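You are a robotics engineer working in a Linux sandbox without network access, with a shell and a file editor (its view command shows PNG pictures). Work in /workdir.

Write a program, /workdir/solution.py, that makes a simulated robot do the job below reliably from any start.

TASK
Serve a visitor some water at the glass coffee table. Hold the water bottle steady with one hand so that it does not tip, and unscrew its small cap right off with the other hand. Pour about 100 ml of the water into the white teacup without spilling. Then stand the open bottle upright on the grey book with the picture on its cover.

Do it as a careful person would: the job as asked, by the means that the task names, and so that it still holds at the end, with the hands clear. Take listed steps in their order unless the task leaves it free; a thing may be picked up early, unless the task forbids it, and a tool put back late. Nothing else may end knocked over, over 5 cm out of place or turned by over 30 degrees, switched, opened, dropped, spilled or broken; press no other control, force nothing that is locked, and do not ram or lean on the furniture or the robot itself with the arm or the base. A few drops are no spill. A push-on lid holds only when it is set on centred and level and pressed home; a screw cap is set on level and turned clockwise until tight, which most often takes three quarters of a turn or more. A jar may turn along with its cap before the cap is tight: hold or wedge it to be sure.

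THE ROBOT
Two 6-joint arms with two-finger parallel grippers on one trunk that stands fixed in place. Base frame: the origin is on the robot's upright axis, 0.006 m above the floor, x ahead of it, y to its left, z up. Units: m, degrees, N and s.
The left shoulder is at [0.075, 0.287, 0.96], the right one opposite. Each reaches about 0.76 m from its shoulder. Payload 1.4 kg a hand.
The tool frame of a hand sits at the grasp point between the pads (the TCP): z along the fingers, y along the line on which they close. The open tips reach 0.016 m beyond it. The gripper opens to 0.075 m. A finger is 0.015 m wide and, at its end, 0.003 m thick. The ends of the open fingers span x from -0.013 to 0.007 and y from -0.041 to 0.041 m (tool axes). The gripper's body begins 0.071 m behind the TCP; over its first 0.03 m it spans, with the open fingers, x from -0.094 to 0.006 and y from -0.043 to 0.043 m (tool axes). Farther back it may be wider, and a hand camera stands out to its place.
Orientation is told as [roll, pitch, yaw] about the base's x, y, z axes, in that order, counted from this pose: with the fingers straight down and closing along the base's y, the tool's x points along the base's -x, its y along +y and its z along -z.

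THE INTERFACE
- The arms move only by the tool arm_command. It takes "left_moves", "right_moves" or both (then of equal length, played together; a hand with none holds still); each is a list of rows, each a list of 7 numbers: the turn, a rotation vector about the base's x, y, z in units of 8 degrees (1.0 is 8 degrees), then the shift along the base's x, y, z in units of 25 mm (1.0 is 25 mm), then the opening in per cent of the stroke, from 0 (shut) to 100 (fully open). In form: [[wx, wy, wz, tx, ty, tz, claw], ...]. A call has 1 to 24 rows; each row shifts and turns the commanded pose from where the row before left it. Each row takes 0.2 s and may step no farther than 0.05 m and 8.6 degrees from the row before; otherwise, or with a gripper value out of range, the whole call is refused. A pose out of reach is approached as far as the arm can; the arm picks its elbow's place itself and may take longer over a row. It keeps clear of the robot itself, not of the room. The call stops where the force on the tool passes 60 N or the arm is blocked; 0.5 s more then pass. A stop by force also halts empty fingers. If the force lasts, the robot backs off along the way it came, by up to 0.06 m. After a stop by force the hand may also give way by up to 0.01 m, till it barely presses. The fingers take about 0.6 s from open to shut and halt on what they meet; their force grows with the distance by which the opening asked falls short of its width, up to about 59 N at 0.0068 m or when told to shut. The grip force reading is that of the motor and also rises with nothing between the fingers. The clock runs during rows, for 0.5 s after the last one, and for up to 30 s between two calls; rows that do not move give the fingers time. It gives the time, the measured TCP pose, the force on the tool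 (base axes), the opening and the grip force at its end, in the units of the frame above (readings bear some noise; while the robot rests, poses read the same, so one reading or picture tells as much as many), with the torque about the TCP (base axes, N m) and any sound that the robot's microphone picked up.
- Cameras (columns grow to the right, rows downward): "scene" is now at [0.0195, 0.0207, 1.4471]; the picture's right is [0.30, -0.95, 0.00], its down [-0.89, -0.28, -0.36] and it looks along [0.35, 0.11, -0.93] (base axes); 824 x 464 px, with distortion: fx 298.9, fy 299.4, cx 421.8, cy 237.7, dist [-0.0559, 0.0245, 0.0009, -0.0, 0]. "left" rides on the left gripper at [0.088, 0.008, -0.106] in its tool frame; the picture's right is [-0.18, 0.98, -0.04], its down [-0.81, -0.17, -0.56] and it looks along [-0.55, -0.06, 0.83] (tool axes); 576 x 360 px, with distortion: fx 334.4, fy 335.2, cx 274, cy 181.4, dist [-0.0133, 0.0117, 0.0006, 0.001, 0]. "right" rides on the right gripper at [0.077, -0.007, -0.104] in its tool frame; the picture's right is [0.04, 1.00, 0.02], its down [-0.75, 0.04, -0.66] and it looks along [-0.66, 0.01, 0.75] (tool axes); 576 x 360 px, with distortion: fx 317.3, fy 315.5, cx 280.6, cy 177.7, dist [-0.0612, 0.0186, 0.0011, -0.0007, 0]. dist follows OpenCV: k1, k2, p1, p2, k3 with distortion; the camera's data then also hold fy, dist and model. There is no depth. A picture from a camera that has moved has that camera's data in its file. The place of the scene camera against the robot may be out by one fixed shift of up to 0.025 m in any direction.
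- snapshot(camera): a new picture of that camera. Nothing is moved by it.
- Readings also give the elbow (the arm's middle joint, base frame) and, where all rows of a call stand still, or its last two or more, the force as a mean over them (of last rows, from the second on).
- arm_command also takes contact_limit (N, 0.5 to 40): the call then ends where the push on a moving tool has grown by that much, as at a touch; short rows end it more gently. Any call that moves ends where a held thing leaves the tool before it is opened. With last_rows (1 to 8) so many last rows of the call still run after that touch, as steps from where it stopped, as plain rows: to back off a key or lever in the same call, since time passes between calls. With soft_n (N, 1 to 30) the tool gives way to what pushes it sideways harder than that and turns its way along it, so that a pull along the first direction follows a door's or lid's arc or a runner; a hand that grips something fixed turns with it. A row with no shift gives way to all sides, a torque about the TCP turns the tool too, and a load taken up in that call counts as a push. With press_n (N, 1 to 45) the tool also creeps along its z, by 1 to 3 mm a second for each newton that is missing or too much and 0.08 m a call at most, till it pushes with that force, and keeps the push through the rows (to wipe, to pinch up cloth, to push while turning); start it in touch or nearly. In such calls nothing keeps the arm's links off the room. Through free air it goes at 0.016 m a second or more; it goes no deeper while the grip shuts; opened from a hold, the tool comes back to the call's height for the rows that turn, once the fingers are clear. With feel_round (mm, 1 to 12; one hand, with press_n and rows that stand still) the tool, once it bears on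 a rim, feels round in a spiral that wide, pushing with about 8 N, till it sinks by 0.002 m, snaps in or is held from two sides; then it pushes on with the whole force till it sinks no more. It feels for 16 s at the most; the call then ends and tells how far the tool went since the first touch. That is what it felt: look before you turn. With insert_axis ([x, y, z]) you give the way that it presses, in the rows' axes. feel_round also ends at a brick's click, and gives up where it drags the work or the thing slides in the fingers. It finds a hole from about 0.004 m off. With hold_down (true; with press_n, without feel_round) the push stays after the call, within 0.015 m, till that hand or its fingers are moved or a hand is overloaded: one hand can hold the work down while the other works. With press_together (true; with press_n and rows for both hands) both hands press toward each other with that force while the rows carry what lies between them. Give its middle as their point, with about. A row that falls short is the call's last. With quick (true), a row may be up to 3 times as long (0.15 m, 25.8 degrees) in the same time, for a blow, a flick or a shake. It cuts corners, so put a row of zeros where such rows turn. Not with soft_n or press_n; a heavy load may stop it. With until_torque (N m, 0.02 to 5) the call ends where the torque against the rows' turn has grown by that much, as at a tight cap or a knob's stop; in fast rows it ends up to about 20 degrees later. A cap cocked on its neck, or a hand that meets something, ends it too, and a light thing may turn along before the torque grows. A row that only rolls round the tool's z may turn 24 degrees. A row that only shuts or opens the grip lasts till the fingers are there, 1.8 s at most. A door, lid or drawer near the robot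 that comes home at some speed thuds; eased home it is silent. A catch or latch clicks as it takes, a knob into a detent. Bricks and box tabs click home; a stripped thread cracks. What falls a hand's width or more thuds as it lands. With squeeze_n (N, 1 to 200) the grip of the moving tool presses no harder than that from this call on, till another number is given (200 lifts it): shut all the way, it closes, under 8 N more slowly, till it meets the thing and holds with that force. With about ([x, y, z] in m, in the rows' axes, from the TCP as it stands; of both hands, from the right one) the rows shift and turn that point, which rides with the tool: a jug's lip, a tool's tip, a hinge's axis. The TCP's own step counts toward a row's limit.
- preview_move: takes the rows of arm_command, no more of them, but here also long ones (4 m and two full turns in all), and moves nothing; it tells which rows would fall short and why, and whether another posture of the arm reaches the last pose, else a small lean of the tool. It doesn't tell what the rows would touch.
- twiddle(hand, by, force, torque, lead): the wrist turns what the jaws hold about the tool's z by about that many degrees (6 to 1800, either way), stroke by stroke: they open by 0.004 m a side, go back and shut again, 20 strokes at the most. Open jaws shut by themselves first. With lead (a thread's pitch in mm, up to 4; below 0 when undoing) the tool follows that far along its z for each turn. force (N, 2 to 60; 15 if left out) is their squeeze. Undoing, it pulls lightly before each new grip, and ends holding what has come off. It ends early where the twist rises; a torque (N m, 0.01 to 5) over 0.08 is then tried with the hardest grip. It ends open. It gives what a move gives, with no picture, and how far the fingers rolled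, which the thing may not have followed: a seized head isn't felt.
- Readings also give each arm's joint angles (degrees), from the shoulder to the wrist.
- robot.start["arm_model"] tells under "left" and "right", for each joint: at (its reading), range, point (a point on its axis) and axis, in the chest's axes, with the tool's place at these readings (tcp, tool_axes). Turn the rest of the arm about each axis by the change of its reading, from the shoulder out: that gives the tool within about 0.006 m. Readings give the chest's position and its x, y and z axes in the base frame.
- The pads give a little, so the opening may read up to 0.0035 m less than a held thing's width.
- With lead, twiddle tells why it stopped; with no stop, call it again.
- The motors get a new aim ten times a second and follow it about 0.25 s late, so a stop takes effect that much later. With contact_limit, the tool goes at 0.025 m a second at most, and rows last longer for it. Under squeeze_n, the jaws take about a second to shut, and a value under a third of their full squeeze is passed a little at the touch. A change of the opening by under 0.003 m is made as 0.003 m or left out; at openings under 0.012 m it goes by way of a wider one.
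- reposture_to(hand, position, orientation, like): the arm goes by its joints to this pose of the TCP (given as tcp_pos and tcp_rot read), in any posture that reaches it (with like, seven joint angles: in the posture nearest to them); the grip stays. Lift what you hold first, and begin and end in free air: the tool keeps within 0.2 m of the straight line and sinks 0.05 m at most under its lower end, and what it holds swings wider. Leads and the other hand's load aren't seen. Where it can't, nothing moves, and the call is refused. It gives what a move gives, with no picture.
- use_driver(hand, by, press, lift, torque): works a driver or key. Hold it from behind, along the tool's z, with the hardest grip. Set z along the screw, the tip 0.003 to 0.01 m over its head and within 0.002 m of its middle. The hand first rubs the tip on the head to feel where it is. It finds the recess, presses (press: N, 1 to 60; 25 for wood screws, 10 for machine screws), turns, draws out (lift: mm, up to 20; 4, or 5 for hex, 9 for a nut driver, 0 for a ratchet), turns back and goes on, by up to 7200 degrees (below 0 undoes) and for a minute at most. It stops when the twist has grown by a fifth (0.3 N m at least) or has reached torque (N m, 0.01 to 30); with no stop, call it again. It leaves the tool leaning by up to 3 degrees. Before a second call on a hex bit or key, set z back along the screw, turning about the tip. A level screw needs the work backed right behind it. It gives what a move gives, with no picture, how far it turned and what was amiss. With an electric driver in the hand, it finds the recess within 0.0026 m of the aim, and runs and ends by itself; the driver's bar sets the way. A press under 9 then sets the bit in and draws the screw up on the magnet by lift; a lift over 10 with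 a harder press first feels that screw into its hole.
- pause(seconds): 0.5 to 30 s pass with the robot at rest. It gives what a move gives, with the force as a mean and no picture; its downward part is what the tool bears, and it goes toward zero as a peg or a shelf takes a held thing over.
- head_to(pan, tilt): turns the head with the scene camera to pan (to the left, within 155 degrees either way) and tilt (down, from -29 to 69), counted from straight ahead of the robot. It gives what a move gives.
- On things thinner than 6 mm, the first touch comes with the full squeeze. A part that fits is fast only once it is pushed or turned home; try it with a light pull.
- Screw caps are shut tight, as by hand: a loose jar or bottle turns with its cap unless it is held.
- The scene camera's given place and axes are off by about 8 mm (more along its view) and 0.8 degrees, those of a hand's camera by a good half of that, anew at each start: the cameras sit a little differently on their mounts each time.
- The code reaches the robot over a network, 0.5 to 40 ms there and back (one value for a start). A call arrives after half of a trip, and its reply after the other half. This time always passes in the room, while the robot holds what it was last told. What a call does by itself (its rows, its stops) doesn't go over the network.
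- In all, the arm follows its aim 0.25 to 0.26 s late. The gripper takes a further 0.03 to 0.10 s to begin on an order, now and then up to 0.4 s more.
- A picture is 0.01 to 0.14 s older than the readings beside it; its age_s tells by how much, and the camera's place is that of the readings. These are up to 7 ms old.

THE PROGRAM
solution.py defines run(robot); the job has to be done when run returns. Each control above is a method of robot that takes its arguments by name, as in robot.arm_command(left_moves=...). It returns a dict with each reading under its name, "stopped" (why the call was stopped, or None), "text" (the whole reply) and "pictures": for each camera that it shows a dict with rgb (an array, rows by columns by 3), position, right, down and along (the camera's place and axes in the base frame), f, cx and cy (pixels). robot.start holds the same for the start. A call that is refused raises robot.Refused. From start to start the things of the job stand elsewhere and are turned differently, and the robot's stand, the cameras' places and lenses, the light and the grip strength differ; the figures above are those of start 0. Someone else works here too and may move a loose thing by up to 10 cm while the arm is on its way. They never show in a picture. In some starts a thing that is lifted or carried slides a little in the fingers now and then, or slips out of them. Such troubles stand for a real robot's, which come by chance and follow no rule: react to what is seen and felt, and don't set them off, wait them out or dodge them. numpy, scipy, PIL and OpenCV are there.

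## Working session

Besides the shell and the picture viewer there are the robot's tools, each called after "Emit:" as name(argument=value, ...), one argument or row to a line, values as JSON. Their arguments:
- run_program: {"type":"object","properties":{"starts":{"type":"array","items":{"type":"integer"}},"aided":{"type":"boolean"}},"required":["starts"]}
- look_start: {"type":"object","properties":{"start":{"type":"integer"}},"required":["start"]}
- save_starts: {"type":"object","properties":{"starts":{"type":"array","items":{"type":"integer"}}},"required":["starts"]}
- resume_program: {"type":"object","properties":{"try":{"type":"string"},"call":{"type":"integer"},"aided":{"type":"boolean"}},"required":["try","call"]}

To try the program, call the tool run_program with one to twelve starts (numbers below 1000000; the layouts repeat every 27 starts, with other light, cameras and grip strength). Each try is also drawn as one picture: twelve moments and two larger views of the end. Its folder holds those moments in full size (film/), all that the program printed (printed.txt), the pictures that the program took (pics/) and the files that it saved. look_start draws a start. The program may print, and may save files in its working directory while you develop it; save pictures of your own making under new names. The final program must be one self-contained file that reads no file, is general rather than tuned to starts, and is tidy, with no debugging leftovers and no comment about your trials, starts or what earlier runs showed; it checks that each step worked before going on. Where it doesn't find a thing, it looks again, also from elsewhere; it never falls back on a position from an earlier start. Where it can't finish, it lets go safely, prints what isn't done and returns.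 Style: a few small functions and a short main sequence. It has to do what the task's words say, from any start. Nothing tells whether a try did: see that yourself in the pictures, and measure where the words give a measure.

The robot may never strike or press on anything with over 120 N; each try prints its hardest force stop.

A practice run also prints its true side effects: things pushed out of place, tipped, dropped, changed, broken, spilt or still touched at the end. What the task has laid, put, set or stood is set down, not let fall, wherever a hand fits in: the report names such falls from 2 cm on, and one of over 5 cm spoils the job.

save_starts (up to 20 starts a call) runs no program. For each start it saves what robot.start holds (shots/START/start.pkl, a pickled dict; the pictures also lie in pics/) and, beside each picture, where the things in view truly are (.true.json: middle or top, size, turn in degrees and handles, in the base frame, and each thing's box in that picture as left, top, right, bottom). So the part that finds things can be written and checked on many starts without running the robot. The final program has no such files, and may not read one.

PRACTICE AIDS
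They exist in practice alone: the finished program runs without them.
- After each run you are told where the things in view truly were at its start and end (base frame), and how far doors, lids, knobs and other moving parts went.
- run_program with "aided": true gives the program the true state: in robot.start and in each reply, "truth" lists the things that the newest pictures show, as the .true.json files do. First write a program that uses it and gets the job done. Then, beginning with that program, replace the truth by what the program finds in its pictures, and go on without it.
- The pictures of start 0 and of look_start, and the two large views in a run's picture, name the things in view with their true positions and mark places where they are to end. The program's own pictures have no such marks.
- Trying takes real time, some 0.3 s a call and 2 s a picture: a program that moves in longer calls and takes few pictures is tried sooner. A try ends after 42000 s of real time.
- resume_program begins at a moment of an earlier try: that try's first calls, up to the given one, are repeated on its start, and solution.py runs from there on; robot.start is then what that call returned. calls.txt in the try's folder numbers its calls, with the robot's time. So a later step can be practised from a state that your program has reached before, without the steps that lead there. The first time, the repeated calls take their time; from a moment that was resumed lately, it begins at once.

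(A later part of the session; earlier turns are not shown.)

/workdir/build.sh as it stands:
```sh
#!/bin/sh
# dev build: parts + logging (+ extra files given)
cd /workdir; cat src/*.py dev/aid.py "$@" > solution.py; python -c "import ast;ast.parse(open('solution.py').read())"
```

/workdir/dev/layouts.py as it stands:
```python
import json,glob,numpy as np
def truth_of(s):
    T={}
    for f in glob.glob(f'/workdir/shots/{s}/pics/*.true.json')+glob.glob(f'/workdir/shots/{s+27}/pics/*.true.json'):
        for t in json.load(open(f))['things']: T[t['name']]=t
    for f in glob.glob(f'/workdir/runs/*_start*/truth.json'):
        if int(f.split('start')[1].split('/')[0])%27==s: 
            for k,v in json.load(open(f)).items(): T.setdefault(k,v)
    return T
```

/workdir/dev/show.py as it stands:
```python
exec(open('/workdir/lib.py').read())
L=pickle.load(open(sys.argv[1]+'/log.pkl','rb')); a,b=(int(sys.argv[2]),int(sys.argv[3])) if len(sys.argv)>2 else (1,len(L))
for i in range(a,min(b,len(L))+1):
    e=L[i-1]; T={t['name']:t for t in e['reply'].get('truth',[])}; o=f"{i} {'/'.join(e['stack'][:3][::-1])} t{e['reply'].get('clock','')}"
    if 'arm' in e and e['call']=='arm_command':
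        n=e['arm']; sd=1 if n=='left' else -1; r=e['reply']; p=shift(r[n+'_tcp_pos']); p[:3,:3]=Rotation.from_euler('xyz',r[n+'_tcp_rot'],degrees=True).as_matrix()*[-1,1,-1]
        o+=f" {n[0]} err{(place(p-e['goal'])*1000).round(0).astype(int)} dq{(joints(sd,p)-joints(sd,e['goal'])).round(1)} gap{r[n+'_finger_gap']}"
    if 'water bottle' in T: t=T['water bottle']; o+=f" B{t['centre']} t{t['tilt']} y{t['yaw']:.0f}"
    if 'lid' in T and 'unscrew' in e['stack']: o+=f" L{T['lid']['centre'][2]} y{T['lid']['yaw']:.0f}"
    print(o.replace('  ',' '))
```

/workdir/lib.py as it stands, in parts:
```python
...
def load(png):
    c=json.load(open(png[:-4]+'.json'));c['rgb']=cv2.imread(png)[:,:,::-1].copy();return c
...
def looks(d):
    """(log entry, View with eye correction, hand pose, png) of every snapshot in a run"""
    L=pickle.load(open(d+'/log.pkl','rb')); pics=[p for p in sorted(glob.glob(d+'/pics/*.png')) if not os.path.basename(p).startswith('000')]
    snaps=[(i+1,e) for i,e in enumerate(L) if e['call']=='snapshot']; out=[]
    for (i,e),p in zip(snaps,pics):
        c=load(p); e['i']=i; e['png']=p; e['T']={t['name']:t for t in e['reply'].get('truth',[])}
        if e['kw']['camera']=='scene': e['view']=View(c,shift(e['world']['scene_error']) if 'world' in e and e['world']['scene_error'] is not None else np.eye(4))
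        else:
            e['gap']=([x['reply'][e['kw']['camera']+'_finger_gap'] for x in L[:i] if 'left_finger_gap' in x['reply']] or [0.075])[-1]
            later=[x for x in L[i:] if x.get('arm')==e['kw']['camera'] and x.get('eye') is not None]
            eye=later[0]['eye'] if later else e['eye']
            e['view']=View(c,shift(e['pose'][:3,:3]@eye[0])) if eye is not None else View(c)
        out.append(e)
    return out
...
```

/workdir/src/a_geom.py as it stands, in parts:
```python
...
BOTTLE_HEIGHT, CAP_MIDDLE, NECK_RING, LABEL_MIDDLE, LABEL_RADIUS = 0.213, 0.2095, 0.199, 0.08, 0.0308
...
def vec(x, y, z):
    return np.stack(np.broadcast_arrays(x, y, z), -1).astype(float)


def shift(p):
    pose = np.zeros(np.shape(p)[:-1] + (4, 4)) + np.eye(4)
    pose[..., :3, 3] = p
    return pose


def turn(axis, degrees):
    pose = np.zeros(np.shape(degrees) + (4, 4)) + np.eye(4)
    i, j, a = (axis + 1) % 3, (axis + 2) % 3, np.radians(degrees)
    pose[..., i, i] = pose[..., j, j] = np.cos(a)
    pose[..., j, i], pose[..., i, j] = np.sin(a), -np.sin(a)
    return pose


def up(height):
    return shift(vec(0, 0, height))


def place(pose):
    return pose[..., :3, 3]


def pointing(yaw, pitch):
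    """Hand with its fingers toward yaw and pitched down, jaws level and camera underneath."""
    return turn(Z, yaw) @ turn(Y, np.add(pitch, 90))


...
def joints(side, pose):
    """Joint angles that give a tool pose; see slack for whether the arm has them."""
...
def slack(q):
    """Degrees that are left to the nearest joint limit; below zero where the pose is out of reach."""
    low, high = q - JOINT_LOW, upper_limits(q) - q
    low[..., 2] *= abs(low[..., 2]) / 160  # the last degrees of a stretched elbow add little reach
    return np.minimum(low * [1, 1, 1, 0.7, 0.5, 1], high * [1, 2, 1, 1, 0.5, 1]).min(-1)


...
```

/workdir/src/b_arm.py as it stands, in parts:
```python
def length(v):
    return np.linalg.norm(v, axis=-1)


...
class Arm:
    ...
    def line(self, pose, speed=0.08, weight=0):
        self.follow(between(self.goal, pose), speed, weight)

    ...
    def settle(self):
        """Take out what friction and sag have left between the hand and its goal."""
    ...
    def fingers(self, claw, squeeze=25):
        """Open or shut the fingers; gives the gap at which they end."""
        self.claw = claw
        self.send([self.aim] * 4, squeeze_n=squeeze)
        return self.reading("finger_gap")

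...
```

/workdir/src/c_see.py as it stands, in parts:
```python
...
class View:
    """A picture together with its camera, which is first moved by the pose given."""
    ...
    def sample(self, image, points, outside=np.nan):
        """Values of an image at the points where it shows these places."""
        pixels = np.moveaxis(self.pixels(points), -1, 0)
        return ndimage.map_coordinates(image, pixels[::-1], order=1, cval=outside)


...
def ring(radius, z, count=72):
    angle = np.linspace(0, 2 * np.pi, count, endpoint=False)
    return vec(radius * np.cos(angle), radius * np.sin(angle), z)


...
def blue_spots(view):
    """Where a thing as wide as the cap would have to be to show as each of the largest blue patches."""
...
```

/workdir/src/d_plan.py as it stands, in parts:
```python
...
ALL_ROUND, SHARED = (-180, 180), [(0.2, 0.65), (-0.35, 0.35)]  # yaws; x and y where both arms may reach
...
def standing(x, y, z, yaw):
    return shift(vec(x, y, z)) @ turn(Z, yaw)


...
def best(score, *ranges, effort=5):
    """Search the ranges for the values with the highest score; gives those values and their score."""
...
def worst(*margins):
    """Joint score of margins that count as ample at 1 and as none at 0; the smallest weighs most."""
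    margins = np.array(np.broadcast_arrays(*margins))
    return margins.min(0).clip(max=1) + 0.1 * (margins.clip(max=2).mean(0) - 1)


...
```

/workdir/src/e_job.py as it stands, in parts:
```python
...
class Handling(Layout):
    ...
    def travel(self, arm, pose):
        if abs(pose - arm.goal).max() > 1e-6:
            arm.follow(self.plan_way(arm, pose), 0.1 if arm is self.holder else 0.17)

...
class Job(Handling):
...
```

```bash
cd /workdir && for f in $(grep -l "BOTTLE_SQUEEZE" runs/*/solution.py); do d=$(dirname $f); echo "== $d $(grep -m2 '^BOTTLE_SQUEEZE' $f | tr '\n' ' ')"; cut -c1-400 $d/printed.txt | tail -3; done 2>/dev/null | tail -60; python - <<'E'
import pickle,glob
for d in sorted(glob.glob('runs/01[7-9]*')+glob.glob('runs/02[0-2]*')):
    try: L=pickle.load(open(d+'/log.pkl','rb'))
    except: continue
    for n in ('left','right'):
        g=[(i+1,round(e['reply'][n+'_finger_gap']*1e3),round(e['reply'][n+'_grasp_force'])) for i,e in enumerate(L) if e['call']=='arm_command' and e['reply'][n+'_grasp_force']>4 and not 0.027<e['reply'][n+'_finger_gap']<0.033]
        o=[g[0]] if g else []
        for a in g[1:]:
            if abs(a[1]-o[-1][1])>1: o.append(a)
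        if o: print(d[5:],n,o[:12])
E
```

```text
== runs/020_start12 BOTTLE_SQUEEZE = 22  # N; the thin bottle buckles in a hard grip once it is open 
Refused: row 1 steps farther than a row can; nothing moved
== runs/020_start16 BOTTLE_SQUEEZE = 22  # N; the thin bottle buckles in a hard grip once it is open 
Not done: lay_cap_down the right arm cannot reach that far
== runs/020_start3 BOTTLE_SQUEEZE = 22  # N; the thin bottle buckles in a hard grip once it is open 
Not done: grasp the bottle does not stand where it should
== runs/020_start5 BOTTLE_SQUEEZE = 22  # N; the thin bottle buckles in a hard grip once it is open 
== runs/021_start0 BOTTLE_SQUEEZE = 22  # N; the thin bottle buckles in a hard grip once it is open 
Not done: survey the cup or the book is not in sight
== runs/021_start1 BOTTLE_SQUEEZE = 22  # N; the thin bottle buckles in a hard grip once it is open 
Refused: row 1 steps farther than a row can; nothing moved
== runs/021_start12 BOTTLE_SQUEEZE = 22  # N; the thin bottle buckles in a hard grip once it is open 
Not done: unscrew the right arm cannot reach that far
== runs/021_start16 BOTTLE_SQUEEZE = 22  # N; the thin bottle buckles in a hard grip once it is open 
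Not done: pour the left arm was stopped: stopped in row 5 (left hand): the held thing left the tool; the commanded pose is now the measured one
== runs/021_start3 BOTTLE_SQUEEZE = 22  # N; the thin bottle buckles in a hard grip once it is open 
== runs/021_start4 BOTTLE_SQUEEZE = 22  # N; the thin bottle buckles in a hard grip once it is open 
Not done: grasp the bottle does not stand where it should
== runs/021_start7 BOTTLE_SQUEEZE = 22  # N; the thin bottle buckles in a hard grip once it is open 
== runs/021_start9 BOTTLE_SQUEEZE = 22  # N; the thin bottle buckles in a hard grip once it is open 
Not done: grasp the bottle does not stand where it should
== runs/022_start16 BOTTLE_SQUEEZE = 22  # N; the thin bottle buckles in a hard grip once it is open BOTTLE_SQUEEZE=4 
0 0.012 61.2/8 61.2/7 61.2/8 60.6/12 60.1/17 59.9/19
0 0.025 61.5/6 61.5/6 61.0/9 60.6/12 60.1/17 59.9/19
0 0 60.8/8 60.8/8 60.8/8 60.3/12 59.6/17 59.5/19
== runs/022_start3 BOTTLE_SQUEEZE = 22  # N; the thin bottle buckles in a hard grip once it is open BOTTLE_SQUEEZE=4 
0 0.012 59.5/4 56.6/10 56.6/10 56.6/10 55.4/15 54.7/19
0 0.025 59.5/3 56.0/7 56.6/10 56.6/10 55.7/14 54.7/20
0 0 56.3/20 56.6/10 56.6/10 56.6/10 55.4/14 54.7/18
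== runs/022_start30 BOTTLE_SQUEEZE = 22  # N; the thin bottle buckles in a hard grip once it is open BOTTLE_SQUEEZE=4 
0 0.012 57.9/7 57.9/7 57.9/7 57.0/10 55.7/15 55.0/18
0 0.025 57.6/23 57.3/8 57.3/9 56.6/11 56.0/15 55.0/18
0 0 57.6/7 57.6/6 57.6/6 56.6/11 55.4/15 55.0/18
== runs/023_start3 BOTTLE_SQUEEZE = 22  # N; the thin bottle buckles in a hard grip once it is open BOTTLE_SQUEEZE=10 
(170, 180) -0.1 57.3; (170, -170) -0.07 57.3; (170, -160) -0.07 57.3; (170, -150) -0.11 57.3; (170, -140) -0.09 57.3; (171, -130) -0.12 57.3; (171, -120) -0.1 57.6; (171, -110) -0.08 57.6; (171, -100) -0.05 57.6; (171, -91) -0.08 57.6;
(170, -82) -0.1 57.3; (171, -72) -0.07 57.3; (171, -62) -0.06 57.6; (171, -52) -0.02 57.3; (171, -42) -0.11 57.6; (171, -32) -0.1 57.6; (171, -22) -0.08 57.6; (172, -12) -0.09 57.6; (172, -2) -0.18 57.6; (172, 8) -0.05 57.6;
11:57.6/8 12:57.6/9 13:57.6/9 14:57.6/9 15:57.0/12 16:57.0/11 17:56.3/14 18:56.0/15 19:55.4/15 20:55.0/16 21:53.1/17 22:51.8/18
== runs/023_start30 BOTTLE_SQUEEZE = 22  # N; the thin bottle buckles in a hard grip once it is open BOTTLE_SQUEEZE=10 
(169, 178) -0.33 57.6; (170, -172) -0.24 57.6; (170, -161) -0.12 57.6; (170, -151) -0.1 57.6; (170, -141) -0.09 57.6; (170, -131) -0.12 57.6; (171, -121) -0.14 57.6; (171, -111) -0.12 57.6; (171, -102) -0.05 57.6; (171, -92) -0.08 57.6;
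(170, -83) -0.09 57.6; (170, -72) -0.12 57.6; (170, -62) -0.1 57.6; (171, -52) -0.08 57.6; (171, -42) -0.09 57.6; (171, -32) -0.1 57.6; (171, -22) -0.09 57.6; (171, -12) -0.08 57.9; (171, -2) -0.13 57.9; (172, 7) -0.12 57.9;
11:57.6/8 12:57.6/9 13:57.6/8 14:57.6/8 15:57.0/11 16:57.0/11 17:56.3/13 18:56.0/15 19:56.0/15 20:55.4/16 21:53.8/17 22:53.1/18
018_start12 left [(19, 58, 42)]
018_start12 right [(38, 0, 25)]
018_start16 left [(22, 59, 48)]
018_start16 right [(54, 26, 39)]
018_start3 left [(21, 54, 41), (42, 36, 35), (43, 34, 34)]
018_start5 left [(20, 57, 38), (32, 62, 53), (33, 57, 40)]
020_start12 left [(19, 58, 18)]
020_start16 left [(23, 62, 18)]
020_start3 left [(22, 55, 19)]
020_start5 left [(22, 60, 18), (116, 58, 20)]
020_start5 right [(151, 58, 19)]
021_start1 left [(21, 63, 18), (27, 61, 18)]
021_start12 left [(22, 58, 20)]
021_start16 left [(24, 62, 19), (81, 40, 20)]
021_start3 left [(20, 55, 19), (49, 51, 18)]
021_start4 left [(21, 60, 18)]
021_start7 right [(23, 58, 18)]
022_start16 right [(20, 62, 7), (28, 60, 12), (41, 62, 6), (46, 60, 19), (49, 63, 5), (53, 61, 18), (57, 63, 6), (62, 61, 19)]
022_start3 left [(19, 58, 7), (24, 56, 5), (33, 58, 10), (37, 56, 18), (40, 60, 7), (42, 58, 10), (48, 60, 4), (49, 57, 11), (56, 59, 7), (60, 57, 14), (68, 55, 15), (73, 57, 10)]
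022_start30 left [(21, 58, 7), (30, 56, 15), (35, 60, 5), (37, 58, 11), (54, 56, 14), (58, 60, 5), (60, 58, 10), (63, 56, 20), (66, 58, 7), (70, 56, 15), (74, 58, 7), (78, 56, 15)]
```

```bash
cd /workdir && sed -n 416,422p runs/029_start11/calls.txt | cut -c1-150; cat > dev/x_dent.py <<'E'
def _run(robot):
    def f(claw,sq,n=4):
        r=robot.arm_command(right_moves=[[0,0,0,0,0,0,claw]]*n,squeeze_n=sq); o=f"[{claw},{sq}] {r['right_finger_gap']*1e3:.1f}/{r['right_grasp_force']:.0f}"+("!" if r['stopped'] else "")
        o+="".join(l for l in r['text'].split('\n') if 'sound' in l)
        if claw<100:
            for k in range(2):
                r=robot.pause(seconds=2); o+=f" {r['right_finger_gap']*1e3:.1f}/{r['right_grasp_force']:.0f}"
        print(o)
    for a in SEQ: f(*a)
SEQ=[(84,25),(80,25),(76,25),(100,25),(76,25),(100,25),(73,25),(100,25),(73,25),(100,25),(73,25),(69,12),(100,25),(0,8),(100,25),(0,10),(100,25),(0,12),(100,25),(0,12),(100,25)]
E
./build.sh dev/x_dent.py
```

```text
416 378.9 s snapshot
417 379.1 s preview_move
418 380.6 s arm_command
419 382.6 s arm_command
420 384.1 s arm_command
421 384.1 s preview_move
422 386.3 s arm_command
```

Emit:
resume_program(
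  try="029_start11",
  call=418,
)

```text
start 11: the program ran to its end; ended at 478 s after 45 calls; force stops 0; side effects: none; picture: runs/030_start11/film.png
truly, at the start (base frame, m): water bottle middle [0.504, 0.102, 0.51], turned 70.0 degrees; teacup middle [0.448, 0.375, 0.435], turned 60.0 degrees; grey design book middle [0.545, -0.194, 0.456], turned 75.0 degrees; lid middle [0.504, 0.102, 0.614], turned 70.0 degrees; grey design book cover middle [0.543, -0.194, 0.467], turned to -0.0 degrees (shut 0.0, open 175.0); black photo book cover middle [0.552, -0.185, 0.442], turned to -0.0 degrees (shut 0.0, open 175.0); black photo book middle [0.551, -0.184, 0.424], turned -106.0 degrees
truly, at the end (base frame, m): water bottle middle [0.371, 0.051, 0.51], turned -15.0 degrees; teacup middle [0.448, 0.375, 0.435], turned 60.0 degrees; grey design book middle [0.545, -0.194, 0.456], turned 75.0 degrees; glass coffee table middle [0.514, -0.003, 0.202], turned -85.0 degrees; grey design book cover middle [0.543, -0.194, 0.467], turned to -0.0 degrees (shut 0.0, open 175.0); black photo book cover middle [0.552, -0.185, 0.442], turned to -0.0 degrees (shut 0.0, open 175.0); black photo book middle [0.551, -0.184, 0.424], turned -106.0 degrees
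truly, parts that move: grey design book cover turns from 0 (shut) to 175 (open) degrees: -0 at the start, -0 to -0 on the way, -0 at the end; black photo book cover turns from 0 (shut) to 175 (open) degrees: -0 at the start, -0 to -0 on the way, -0 at the end
[84,25] 63.4/1 63.1/1 63.1/0
[80,25] 60.1/0! 60.5/1 60.5/2
[76,25] 56.5/5! 56.5/5 56.5/5
[100,25] 74.6/0
[76,25] 56.5/6! 56.5/6 56.5/6
[100,25] 74.6/0
[73,25] 55.0/9! 55.0/9 55.0/10
[100,25] 74.8/0
[73,25] 55.0/9 55.0/8 55.0/9
[100,25] 75.0/0
[73,25] 55.7/8 55.7/7 55.7/7
[69,12] 55.7/8 55.7/8 55.7/8
[100,25] 74.6/0
[0,8] 54.6/10 54.6/10 54.6/11
[100,25] 74.6/0
[0,10] 55.2/8 55.2/8 55.2/8
[100,25] 75.0/0
[0,12] 54.8/10 54.8/10 54.8/9
[100,25] 74.8/0
[0,12] 54.8/9 54.8/9 54.8/9
[100,25] 74.8/0
```

```bash
cd /workdir && cat > dev/x_dent.py <<'E'
def _run(robot):
    def f(claw,sq,n=4):
        r=robot.arm_command(right_moves=[[0,0,0,0,0,0,claw]]*n,squeeze_n=sq); o=f"[{claw},{sq}] {r['right_finger_gap']*1e3:.1f}/{r['right_grasp_force']:.0f}"+("!" if r['stopped'] else "")
        o+="".join(l for l in r['text'].split('\n') if 'sound' in l)
        if claw<100:
            r=robot.pause(seconds=1); o+=f" {r['right_finger_gap']*1e3:.1f}/{r['right_grasp_force']:.0f}"
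            print(o,end='; ')
    def go(d):
        r=robot.arm_command(right_moves=[[0,0,0,0.17*d/25,0.985*d/25,0,100]]+[[0,0,0,0,0,0,100]]*2); print('\n',r['right_tcp_pos'],end=' ')
    f(73,25); robot.snapshot(camera='right'); f(73,25); f(100,25); f(73,25); f(100,25); f(0,12); robot.snapshot(camera='right'); f(100,25)
    for d in (5,5,5,-25,-5,-5):
        go(d); f(73,25); robot.snapshot(camera='right'); f(100,25); f(0,12); f(100,25)
E
./build.sh dev/x_dent.py
```

```text
(no output)
```

Emit:
resume_program(
  try="029_start11",
  call=450,
)

```text
start 11: the program ran to its end; ended at 517 s after 61 calls; force stops 0; side effects: none; picture: runs/031_start11/film.png
truly, at the start (base frame, m): water bottle middle [0.504, 0.102, 0.51], turned 70.0 degrees; teacup middle [0.448, 0.375, 0.435], turned 60.0 degrees; grey design book middle [0.545, -0.194, 0.456], turned 75.0 degrees; lid middle [0.504, 0.102, 0.614], turned 70.0 degrees; grey design book cover middle [0.543, -0.194, 0.467], turned to -0.0 degrees (shut 0.0, open 175.0); black photo book cover middle [0.552, -0.185, 0.442], turned to -0.0 degrees (shut 0.0, open 175.0); black photo book middle [0.551, -0.184, 0.424], turned -106.0 degrees
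truly, at the end (base frame, m): water bottle middle [0.365, 0.055, 0.51], turned -22.0 degrees; teacup middle [0.448, 0.375, 0.435], turned 60.0 degrees; grey design book middle [0.545, -0.194, 0.456], turned 75.0 degrees; glass coffee table middle [0.514, -0.003, 0.202], turned -85.0 degrees; grey design book cover middle [0.543, -0.194, 0.467], turned to -0.0 degrees (shut 0.0, open 175.0); black photo book middle [0.551, -0.184, 0.424], turned -106.0 degrees; black photo book cover middle [0.552, -0.185, 0.442], turned to -0.0 degrees (shut 0.0, open 175.0)
truly, parts that move: grey design book cover turns from 0 (shut) to 175 (open) degrees: -0 at the start, -0 to -0 on the way, -0 at the end; black photo book cover turns from 0 (shut) to 175 (open) degrees: -0 at the start, -0 to -0 on the way, -0 at the end
[73,25] 55.2/0! 54.8/0; [73,25] 55.0/2 55.0/1; [73,25] 54.6/2 54.6/2; [0,12] 50.6/10 50.6/10; 
 [0.3707, 0.0601, 0.4846] [73,25] 55.9/0 55.9/0; [0,12] 49.5/10 49.5/11; 
 [0.3718, 0.0662, 0.4854] [73,25] 54.8/1 54.8/0; [0,12] 48.6/11 48.6/12; 
 [0.3721, 0.0706, 0.4859] [73,25] 54.8/0 54.8/0; [0,12] 48.4/12 48.4/11; 
 [0.3619, 0.0442, 0.4789] [73,25] 55.7/0 55.7/0; [0,12] 49.1/12 49.1/12; 
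 [0.3587, 0.0373, 0.4776] [73,25] 55.0/0 55.0/0; [0,12] 48.8/12 48.8/12; 
 [0.3592, 0.0336, 0.4769] [73,25] 55.7/0 55.7/0; [0,12] 48.4/12 48.4/11;
```

```bash
cd /workdir && for d in runs/02[5-9]*; do echo -n "${d:5} "; awk '/ tilt /{a=b;b=c;c=d;d=int($4+.5)} / calm /{printf "[%s %s %s %s -> %.0f] ",a,b,c,d,$3}' $d/notes.txt; echo; done | grep '\['; python dev/show.py runs/029_start11 499 504 | tail -1; python - <<'E'
exec(open('lib.py').read())
def note(*a): pass
for e in looks('runs/029_start11'):
    if e['stack'][1:2]==['approach'] and e['kw']['camera']!='scene':
        v=e['view']; g=e['world']['bottle']+[0,0,NECK_RING]; print(e['i'],g,[((s-g)*1e3).round() for s in blue_spots(v)][:3], e['T']['water bottle']['centre'])
E
```

```text
025_start0 [80 83 89 95 -> 98] 
025_start21 [87 91 94 98 -> 94] 
025_start5 [88 89 93 96 -> 100] 
025_start9 [91 91 91 95 -> 99] 
026_start0 [73 76 79 93 -> 95] 
026_start2 [80 83 87 97 -> 102] 
026_start23 [83 85 85 94 -> 95] 
026_start24 [84 87 93 98 -> 101] 
028_start13 [84 87 92 100 -> 101] 
028_start15 [80 89 92 97 -> 101] 
028_start17 [74 85 91 97 -> 98] 
028_start23 [91 91 91 102 -> 104] 
028_start24 [83 87 90 95 -> 97] 
028_start6 [81 83 90 99 -> 104] 
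029_start11 [88 93 95 98 -> 101] 
029_start13 [72 77 77 90 -> 89] [89 89 90 96 -> 90] [90 90 90 97 -> 90] [91 91 91 98 -> 91] [95 95 95 102 -> 96] 
029_start18 [80 87 89 97 -> 100] 
029_start20 [84 91 94 100 -> 104] 
029_start24 [86 90 92 100 -> 98] 
029_start26 [89 89 89 95 -> 99] 
504 take/approach/look t B[0.369, 0.05, 0.51] t0 y-16
15 [0.5067 0.0848 0.609 ] [array([-1., 16., -0.])] [0.504, 0.102, 0.51]
72 [ 0.351  -0.0658  0.597 ] [array([-2.,  5., 11.])] [0.348, -0.062, 0.51]
406 [0.365  0.0597 0.5953] [array([5., 8., 2.]), array([  184.,  2193., -2294.]), array([  951.,  5390., -5552.])] [0.37, 0.05, 0.51]
438 [0.3688 0.0414 0.6092] [array([  1.,  37., -18.]), array([  351.,  1642., -1796.]), array([  254.,  1335., -1488.])] [0.369, 0.049, 0.51]
472 [0.3722 0.0433 0.6051] [array([  2.,  49., -19.]), array([  102.,   909., -1063.]), array([  324.,  1565., -1739.])] [0.37, 0.049, 0.51]
504 [0.3733 0.0415 0.6026] [array([ -1.,  56., -18.]), array([  107.,  1075., -1211.]), array([  181.,  1330., -1473.])] [0.369, 0.05, 0.51]
515 [0.3713 0.0415 0.6026] [array([  2.,  56., -17.]), array([  110.,  1080., -1196.]), array([  -18.,  1312., -1467.])] [0.369, 0.05, 0.51]
526 [0.3733 0.0435 0.6026] [array([ -1.,  53., -17.]), array([  106.,  1078., -1199.]), array([  178.,  1317., -1444.])] [0.369, 0.05, 0.51]
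537 [0.3733 0.0415 0.6026] [array([ -0.,  55., -16.]), array([  -16.,  1083., -1230.]), array([  111.,  1083., -1194.])] [0.369, 0.05, 0.51]
548 [0.3733 0.0435 0.6026] [array([ -1.,  48., -15.]), array([  115.,  1076., -1204.]), array([  187.,  1314., -1448.])] [0.369, 0.05, 0.51]
```

```bash
cd /workdir && cat > t25.py <<'E'
exec(open('lib.py').read())
def note(*a): pass
R={0:[],1:[]}; near=[]
for d in sorted(glob.glob('runs/02[5-9]*')):
    if not os.path.exists(d+'/log.pkl'): continue
    L=pickle.load(open(d+'/log.pkl','rb')); pics=[p for p in sorted(glob.glob(d+'/pics/*.png')) if not os.path.basename(p).startswith('000')]
    S=[(i,e) for i,e in enumerate(L) if e['call']=='snapshot']; op=next((i for i,e in enumerate(L) if 'lay_cap_down' in e['stack']),1e9)
    for k,((i,e),p) in enumerate(zip(S,pics)):
        if e['stack'][1:2]==['approach'] and e['kw']['camera']!='scene' and k+4<len(S) and S[k+4][1]['stack'][1:3]==['sight','approach']:
            v=View(load(p),shift(e['pose'][:3,:3]@e['eye'][0])); o=int(i>op)
            g=S[k+4][1]['world']['bottle']+[0,0,(0.205,NECK_RING)[o]]; sp=sorted(blue_spots(v),key=lambda s:length(s-g))
            R[o].append(length(g-v.position)/length(sp[0]-v.position)*32)
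            if len(sp)>1: near.append(length(sp[1]-g))
for o in R: print(o,np.sort(R[o]).round(1))
print(np.sort(near)[:12])
E
python t25.py
```

```text
0 [30.  30.1 30.3 30.3 30.3 30.4 30.5 30.6 30.6 30.8 30.8 30.9 31.  31.  31.  31.1 31.4 31.5 31.7 31.7 32.1 32.3 32.3 32.5 32.6 32.7 32.8 32.8 32.9 33.  33.1 33.2 33.2
 33.2 33.3 33.4 33.4 33.6 33.6 33.7 33.9 33.9 33.9 34.  34.2 34.8]
1 [28.  28.3 28.3 29.3 29.4 29.5 30.1 30.1 30.2 30.3 30.3 30.5 30.8 30.8 30.9 31.  31.  31.1 31.4 32.1 32.2 32.4 33.  34.2]
[0.0865 0.0948 0.1083 0.1085 0.1201 0.1345 0.1854 0.2189 0.2491 0.2659 0.3429 0.4024]
```

```bash
cd /workdir && cat > dev/x_dump.py <<'E'
CUP=vec(0.4415,0.3637,0.404); ARM=0
def _run(robot):
    job=Job(robot); arm=job.arms[ARM]; job.table=shift([0.5,0,CUP[2]])
    def poses(yaw,pitch,roll):
        f=standing(*CUP,yaw); g=shift([0,0.040,0.05])@pointing(0,pitch)
        return np.concatenate([up(np.array([0.08,0]))@f@g, up(0.15)@f@turn(X,roll*np.linspace(0,1,6))@g],-3)
    a,s=max((best(lambda y,p,r: worst(slack(joints(arm.side,poses(y,p,r))).min(-1)/10,p[:,0]/50),ALL_ROUND,(30,80),rr) for rr in [(115,120),(-120,-115)]),key=lambda t:t[1]); print(a,s)
    P=poses(*a); job.travel(arm,P[0]); arm.claw=55; arm.line(P[1]); arm.settle(); print(arm.fingers(0,50))
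    for p in P[2:]: arm.line(p)
    robot.pause(seconds=6)
E
./build.sh dev/x_dump.py
```

```text
(no output)
```

Emit:
resume_program(
  try="029_start11",
  call=450,
)

```text
start 11: the program crashed; ended at 439 s after 17 calls; force stops 0; side effects: teacup was pushed out of place; teacup is still touched; picture: runs/032_start11/film.png
truly, at the start (base frame, m): water bottle middle [0.504, 0.102, 0.51], turned 70.0 degrees; teacup middle [0.448, 0.375, 0.435], turned 60.0 degrees; grey design book middle [0.545, -0.194, 0.456], turned 75.0 degrees; lid middle [0.504, 0.102, 0.614], turned 70.0 degrees; grey design book cover middle [0.543, -0.194, 0.467], turned to -0.0 degrees (shut 0.0, open 175.0); black photo book cover middle [0.552, -0.185, 0.442], turned to -0.0 degrees (shut 0.0, open 175.0); black photo book middle [0.551, -0.184, 0.424], turned -106.0 degrees
truly, at the end (base frame, m): water bottle middle [0.369, 0.049, 0.51], turned -16.0 degrees; teacup middle [0.439, 0.368, 0.577], turned 44.0 degrees; grey design book middle [0.545, -0.194, 0.456], turned 75.0 degrees; glass coffee table middle [0.514, -0.003, 0.202], turned -85.0 degrees; grey design book cover middle [0.543, -0.194, 0.467], turned to -0.0 degrees (shut 0.0, open 175.0); black photo book cover middle [0.552, -0.185, 0.442], turned to -0.0 degrees (shut 0.0, open 175.0); black photo book middle [0.551, -0.184, 0.424], turned -106.0 degrees
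truly, parts that move: grey design book cover turns from 0 (shut) to 175 (open) degrees: -0 at the start, -0 to -0 on the way, -0 at the end; black photo book cover turns from 0 (shut) to 175 (open) degrees: -0 at the start, -0 to -0 on the way, -0 at the end
[-14.4724  30.     115.    ] -5.176775682363631
0.007
Traceback (most recent call last):
  File "solution.py", line 1293, in run
    try: _run(_Proxy(robot))
         ~~~~^^^^^^^^^^^^^^^
  File "solution.py", line 1303, in _run
    for p in P[2:]: arm.line(p)
                    ~~~~~~~~^^^
  File "solution.py", line 212, in line
    self.follow(between(self.goal, pose), speed, weight)
    ~~~~~~~~~~~^^^^^^^^^^^^^^^^^^^^^^^^^^^^^^^^^^^^^^^^^
  File "solution.py", line 198, in follow
    raise Trouble(f"the {self.name} arm cannot reach that far")
<run_path>.Trouble: the left arm cannot reach that far
```

```bash
cd /workdir && cat > dev/x_dump.py <<'E'
CUP=vec(0.4415,0.3637,0.404); ARM=0
def _run(robot):
    job=Job(robot); arm=job.arms[ARM]; job.table=shift([0.5,0,CUP[2]])
    def poses(yaw,pitch,roll):
        f=standing(*CUP,yaw); g=shift([0,0.040,0.05])@pointing(0,pitch)
        return np.concatenate([up(np.array([0.08,0]))@f@g, up(0.13)@f@g@turn(Z,roll*np.linspace(0,1,6))],-3)
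    a,s=max((best(lambda y,p,r: worst(slack(joints(arm.side,poses(y,p,r))).min(-1)/3,abs(r[:,0])/130),ALL_ROUND,(25,26),rr) for rr in [(100,150),(-150,-100)]),key=lambda t:t[1]); print(a,s)
    P=poses(*a); job.travel(arm,P[0]); arm.claw=55; arm.line(P[1]); arm.settle(); print(arm.fingers(0,50))
    for p in P[2:]: arm.line(p)
    r=robot.pause(seconds=6); print([t for t in robot.snapshot(camera='scene')['truth'] if t['name']=='teacup'])
E
./build.sh dev/x_dump.py
```

```text
(no output)
```

Emit:
resume_program(
  try="029_start11",
  call=450,
  aided=true,
)

```text
start 11: the program ran to its end; ended at 460 s after 27 calls; force stops 0; side effects: teacup tipped; spilled 90 ml or g; teacup was pushed out of place; teacup is still touched; something was spilt; picture: runs/033_start11/film.png
truly, at the start (base frame, m): water bottle middle [0.504, 0.102, 0.51], turned 70.0 degrees; teacup middle [0.448, 0.375, 0.435], turned 60.0 degrees; grey design book middle [0.545, -0.194, 0.456], turned 75.0 degrees; lid middle [0.504, 0.102, 0.614], turned 70.0 degrees; grey design book cover middle [0.543, -0.194, 0.467], turned to -0.0 degrees (shut 0.0, open 175.0); black photo book cover middle [0.552, -0.185, 0.442], turned to -0.0 degrees (shut 0.0, open 175.0); black photo book middle [0.551, -0.184, 0.424], turned -106.0 degrees
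truly, at the end (base frame, m): water bottle middle [0.369, 0.049, 0.51], turned -16.0 degrees; grey design book middle [0.545, -0.194, 0.456], turned 75.0 degrees; glass coffee table middle [0.514, -0.003, 0.202], turned -85.0 degrees; grey design book cover middle [0.543, -0.194, 0.467], turned to -0.0 degrees (shut 0.0, open 175.0); black photo book cover middle [0.552, -0.185, 0.442], turned to -0.0 degrees (shut 0.0, open 175.0); black photo book middle [0.551, -0.184, 0.424], turned -106.0 degrees
truly, parts that move: grey design book cover turns from 0 (shut) to 175 (open) degrees: -0 at the start, -0 to -0 on the way, -0 at the end; black photo book cover turns from 0 (shut) to 175 (open) degrees: -0 at the start, -0 to -0 on the way, -0 at the end
[ 54.6475  25.5901 150.    ] 1.0576923076923077
0.0077
[]
```

```bash
cd /workdir && cat > dev/x_dump.py <<'E'
def _run(robot):
    job=Job(robot); t=[t for t in robot.snapshot(camera='scene')['truth'] if t['name']=='teacup'][0]
    CUP=np.array([t['centre'][0]-0.013*np.cos(np.radians(t['yaw'])),t['centre'][1]-0.013*np.sin(np.radians(t['yaw'])),t['foot_top_z'][0]]); job.table=shift([0.5,0,CUP[2]])
    def poses(yaw,pitch,roll,side):
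        f=standing(*CUP,yaw); g=shift([0,0.040*side,0.047])@pointing(0,pitch)
        return np.concatenate([up(np.array([0.08,0]))@f@g, up(0.13)@f@g@turn(Z,roll*np.linspace(0,1,6))],-3)
    (a,s),arm,side=max(((best(lambda y,p,r: worst(slack(joints(arm.side,poses(y,p,r,side))).min(-1)/8,abs(r[:,0])/130,1.6-np.cos(np.radians(y[:,0]+90*side-t['yaw']))),ALL_ROUND,(27,28),rr),arm,side) for rr in [(100,150),(-150,-100)] for arm in job.arms for side in (1,-1)),key=lambda t:t[0][1]); print(a,s)
    P=poses(*a,side); job.travel(arm,P[0]); arm.claw=70; arm.line(P[1]); arm.settle(); print(arm.fingers(0,50))
    for p in P[2:]: arm.line(p)
    robot.pause(seconds=6)
E
./build.sh dev/x_dump.py
```

```text
(no output)
```

Emit:
resume_program(
  try="029_start20",
  call=471,
  aided=true,
)

```text
start 20: the program ran to its end; ended at 455 s after 29 calls; force stops 0; side effects: teacup tipped; spilled 95 ml or g; teacup was pushed out of place; teacup is still touched; something was spilt; picture: runs/034_start20/film.png
truly, at the start (base frame, m): water bottle middle [0.502, 0.05, 0.512], turned -67.0 degrees; teacup middle [0.401, 0.187, 0.436], turned -126.0 degrees; grey design book middle [0.515, -0.276, 0.455], turned -152.0 degrees; lid middle [0.502, 0.05, 0.615], turned -67.0 degrees; grey design book cover middle [0.516, -0.278, 0.465], turned to -0.0 degrees (shut 0.0, open 175.0); black photo book cover middle [0.534, -0.273, 0.442], turned to -0.0 degrees (shut 0.0, open 175.0); black photo book middle [0.535, -0.274, 0.425], turned 31.0 degrees; glass coffee table middle [0.515, -0.075, 0.204], turned -89.0 degrees
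truly, at the end (base frame, m): water bottle middle [0.519, -0.293, 0.573], turned -71.0 degrees; teacup middle [0.483, 0.221, 0.606], turned 12.0 degrees; grey design book middle [0.515, -0.276, 0.455], turned -152.0 degrees; glass coffee table middle [0.515, -0.075, 0.204], turned -89.0 degrees
truly, parts that move: grey design book cover turns from 0 (shut) to 175 (open) degrees: -0 at the start, -0 to -0 on the way, -0 at the end; black photo book cover turns from 0 (shut) to 175 (open) degrees: -0 at the start, -0 to -0 on the way, -0 at the end
[ -55.7485   27.496  -150.    ] 1.0717948717948718
0.0129
```

Emit:
resume_program(
  try="029_start24",
  call=471,
  aided=true,
)

```text
start 24: the program crashed; ended at 433 s after 7 calls; force stops 0; side effects: none; picture: runs/035_start24/film.png
truly, at the start (base frame, m): water bottle middle [0.597, -0.136, 0.515], turned -134.0 degrees; teacup middle [0.626, 0.117, 0.44], turned -49.0 degrees; grey design book middle [0.654, -0.378, 0.463], turned -95.0 degrees; lid middle [0.597, -0.136, 0.619], turned -134.0 degrees; grey design book cover middle [0.656, -0.378, 0.474], turned to -0.0 degrees (shut 0.0, open 175.0); black photo book cover middle [0.637, -0.392, 0.449], turned to -0.0 degrees (shut 0.0, open 175.0); black photo book middle [0.635, -0.392, 0.43], turned -95.0 degrees
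truly, at the end (base frame, m): water bottle middle [0.654, -0.387, 0.582], turned -136.0 degrees; teacup middle [0.626, 0.117, 0.44], turned -49.0 degrees; grey design book middle [0.654, -0.378, 0.463], turned -95.0 degrees; lid middle [0.464, -0.153, 0.415], turned 35.0 degrees; glass coffee table middle [0.643, -0.206, 0.207], turned -96.0 degrees
truly, parts that move: grey design book cover turns from 0 (shut) to 175 (open) degrees: -0 at the start, -0 to -0 on the way, -0 at the end; black photo book cover turns from 0 (shut) to 175 (open) degrees: -0 at the start, -0 to -0 on the way, -0 at the end
[  4.329   28.     142.2476] -1.3946943425869125
Traceback (most recent call last):
  File "solution.py", line 1293, in run
    try: _run(_Proxy(robot))
         ~~~~^^^^^^^^^^^^^^^
  File "solution.py", line 1302, in _run
    P=poses(*a,side); job.travel(arm,P[0]); arm.claw=70; arm.line(P[1]); arm.settle(); print(arm.fingers(0,50))
                                                         ~~~~~~~~^^^^^^
  File "solution.py", line 212, in line
    self.follow(between(self.goal, pose), speed, weight)
    ~~~~~~~~~~~^^^^^^^^^^^^^^^^^^^^^^^^^^^^^^^^^^^^^^^^^
  File "solution.py", line 198, in follow
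    raise Trouble(f"the {self.name} arm cannot reach that far")
<run_path>.Trouble: the left arm cannot reach that far
```

Emit:
resume_program(
  try="029_start13",
  call=765,
  aided=true,
)

```text
start 13: the program ran to its end; ended at 682 s after 29 calls; force stops 0; side effects: teacup tipped; spilled 88 ml or g; teacup was pushed out of place; teacup is still touched; something was spilt; picture: runs/036_start13/film.png
truly, at the start (base frame, m): water bottle middle [0.421, 0.181, 0.515], turned 129.0 degrees; teacup middle [0.507, 0.339, 0.44], turned -35.0 degrees; grey design book middle [0.594, -0.131, 0.461], turned 90.0 degrees; lid middle [0.421, 0.181, 0.619], turned 129.0 degrees; grey design book cover middle [0.593, -0.131, 0.471], turned to -0.0 degrees (shut 0.0, open 175.0)
truly, at the end (base frame, m): water bottle middle [0.561, -0.086, 0.579], turned -170.0 degrees; teacup middle [0.423, 0.395, 0.569], turned 151.0 degrees; grey design book middle [0.594, -0.131, 0.461], turned 90.0 degrees; glass coffee table middle [0.58, 0.034, 0.207], turned -90.0 degrees
truly, parts that move: grey design book cover turns from 0 (shut) to 175 (open) degrees: -0 at the start, -0 to -0 on the way, -0 at the end; black photo book cover turns from 0 (shut) to 175 (open) degrees: -0 at the start, -0 to -0 on the way, -0 at the end
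[ 55.238   27.7756 150.    ] 1.0717948717948718
0.0126
```

Emit:
resume_program(
  try="029_start18",
  call=537,
  aided=true,
)

```text
start 18: the program ran to its end; ended at 553 s after 29 calls; force stops 0; side effects: teacup tipped; spilled 92 ml or g; teacup was pushed out of place; teacup is still touched; something was spilt; picture: runs/037_start18/film.png
truly, at the start (base frame, m): water bottle middle [0.517, -0.121, 0.518], turned -151.0 degrees; teacup middle [0.547, 0.101, 0.442], turned 23.0 degrees; grey design book middle [0.55, -0.404, 0.468], turned -23.0 degrees; lid middle [0.517, -0.121, 0.621], turned -151.0 degrees; grey design book cover middle [0.551, -0.402, 0.479], turned to -0.0 degrees (shut 0.0, open 175.0); black photo book cover middle [0.572, -0.409, 0.453], turned to -0.0 degrees (shut 0.0, open 175.0); black photo book middle [0.573, -0.407, 0.433], turned 158.0 degrees; glass coffee table middle [0.587, -0.23, 0.21], turned -93.0 degrees
truly, at the end (base frame, m): water bottle middle [0.546, -0.407, 0.587], turned -141.0 degrees; teacup middle [0.44, 0.057, 0.584], turned -178.0 degrees; grey design book middle [0.55, -0.404, 0.468], turned -23.0 degrees; lid middle [0.428, -0.121, 0.418], turned 96.0 degrees; glass coffee table middle [0.587, -0.23, 0.21], turned -93.0 degrees
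truly, parts that move: grey design book cover turns from 0 (shut) to 175 (open) degrees: -0 at the start, -0 to -0 on the way, -0 at the end; black photo book cover turns from 0 (shut) to 175 (open) degrees: -0 at the start, -0 to -0 on the way, -0 at the end
[ -71.963   28.    -150.   ] 1.057599843098958
0.0082
```

```bash
cd /workdir && cat > t26.py <<'E'
exec(open('lib.py').read())
def note(*a): pass
def find_bottle(view, table):
    lines = np.tanh((view.ink - ndimage.median_filter(view.ink, MF)) / 0.04)
    def fit(feet):
        toward=view.position-feet
        frames=standing(*feet.T,np.degrees(np.arctan2(toward[:,Y],toward[:,X])))
        return view.sample(lines, arcs@frames[:,:3,:3].swapaxes(1,2)+feet[:,None],0).mean(-1)
    arcs = np.r_[ring(0.015, NECK_RING, 24), ring(LABEL_RADIUS, 0.111, 24), ring(LABEL_RADIUS, 0.065, 24)]
    arcs=arcs[arcs[:,X]>1e-6]
    feet=place(table)+vec(*np.mgrid[-.45:.45:.003,-.26:.26:.003].reshape(2,-1),0)@table[:3,:3].T
    f=fit(feet); return feet,f
MF=int(sys.argv[1])
def one(d):
    out=[]; T0=truth_of(int(d.split('start')[1])%27)
    L=pickle.load(open(d+'/log.pkl','rb')); pics=[p for p in sorted(glob.glob(d+'/pics/*.png')) if not os.path.basename(p).startswith('000')]
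    S=[(i,e) for i,e in enumerate(L) if e['call']=='snapshot']; op=next((i for i,e in enumerate(L) if 'lay_cap_down' in e['stack']),1e9)
    tb0=next(e['world']['table'] for e in L if 'world' in e and e['world']['table'] is not None); n=0
    for (i,e),p in zip(S,pics):
        if 'survey' in e['stack']:
            sc=e['kw']['camera']=='scene'; n+=sc
            if n>3: break
            v=View(load(p),shift(e['world']['scene_error']) if sc else shift(e['pose'][:3,:3]@e['eye'][0])); tb=e['world']['table'] if e['world']['table'] is not None else tb0
            T={t['name']:t for t in e['reply'].get('truth',[])}; b=np.array({**T0,**T}['water bottle']['centre'])
            t0=time.time(); feet,f=find_bottle(v,tb); near=length(feet[:,:2]-b[:2])<0.06
            out.append(f"{d[5:]} {i} {e['kw']['camera']} {'open' if i>op else 'shut'} {'vis' if 'water bottle' in T else 'hid'} true {f[near].max():.2f} false {f[~near].max():.2f} {time.time()-t0:.1f}s")
    return out
import multiprocessing as mp
with mp.Pool(2) as p:
    for o in p.map(one,[d for d in sorted(glob.glob('runs/02[5-9]*')) if os.path.exists(d+'/log.pkl')]): print('\n'.join(o))
E
python t26.py 7
```

```text
025_start0 6 scene shut vis true 0.53 false 0.38 0.6s
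025_start0 8 right shut vis true 0.00 false 0.22 0.2s
025_start0 12 right shut vis true 0.33 false 0.24 0.3s
025_start0 17 left shut vis true 0.22 false 0.28 0.3s
025_start0 21 right shut vis true 0.00 false 0.25 0.3s
025_start0 25 right shut vis true 0.13 false 0.24 0.3s
025_start0 30 left shut vis true 0.32 false 0.24 0.3s
025_start0 157 scene open vis true 0.52 false 0.31 0.5s
025_start17 7 scene shut vis true 0.59 false 0.39 0.4s
025_start17 162 scene open vis true 0.34 false 0.42 0.4s
025_start17 164 scene open vis true 0.33 false 0.43 0.4s
025_start2 6 scene shut vis true 0.46 false 0.39 0.4s
025_start2 8 right shut vis true 0.08 false 0.21 0.3s
025_start2 11 scene shut vis true 0.48 false 0.39 0.4s
025_start2 13 scene shut vis true 0.47 false 0.39 0.4s
025_start21 7 scene shut vis true 0.63 false 0.42 0.4s
025_start21 121 scene open vis true 0.57 false 0.57 0.4s
025_start21 298 scene open vis true 0.66 false 0.57 0.5s
025_start5 7 scene shut vis true 0.53 false 0.51 0.5s
025_start9 6 scene shut vis true 0.52 false 0.39 0.4s
025_start9 37 scene shut vis true 0.50 false 0.41 0.4s
025_start9 100 scene shut vis true 0.61 false 0.38 0.4s
026_start0 6 scene shut vis true 0.50 false 0.37 0.4s
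026_start0 8 right shut vis true 0.11 false 0.25 0.4s
026_start0 12 right shut vis true 0.49 false 0.25 0.3s
026_start0 17 left shut vis true 0.37 false 0.29 0.3s
026_start17 7 scene shut vis true 0.56 false 0.40 0.4s
026_start17 92 scene shut vis true 0.51 false 0.34 0.4s
026_start2 6 scene shut vis true 0.46 false 0.40 0.4s
026_start2 8 right shut vis true 0.00 false 0.21 0.3s
026_start2 11 right shut vis true 0.00 false 0.21 0.3s
026_start23 6 scene shut vis true 0.65 false 0.32 0.4s
026_start23 159 scene open vis true 0.59 false 0.35 0.4s
026_start23 190 scene open vis true 0.64 false 0.32 0.4s
026_start24 6 scene shut vis true 0.62 false 0.39 0.5s
026_start24 242 scene open vis true 0.57 false 0.41 0.4s
026_start24 244 scene open vis true 0.58 false 0.41 0.4s
026_start6 6 scene shut vis true 0.79 false 0.41 0.4s
026_start6 56 scene shut vis true 0.54 false 0.35 0.4s
026_start6 113 scene shut vis true 0.47 false 0.33 0.5sTraceback (most recent call last):
  File "/workdir/t26.py", line 30, in <module>
    for o in p.map(one,[d for d in sorted(glob.glob('runs/02[5-9]*')) if os.path.exists(d+'/log.pkl')]): print('\n'.join(o))
                                                                                                               ~~~~~~~~~^^^
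TypeError: can only join an iterable
```

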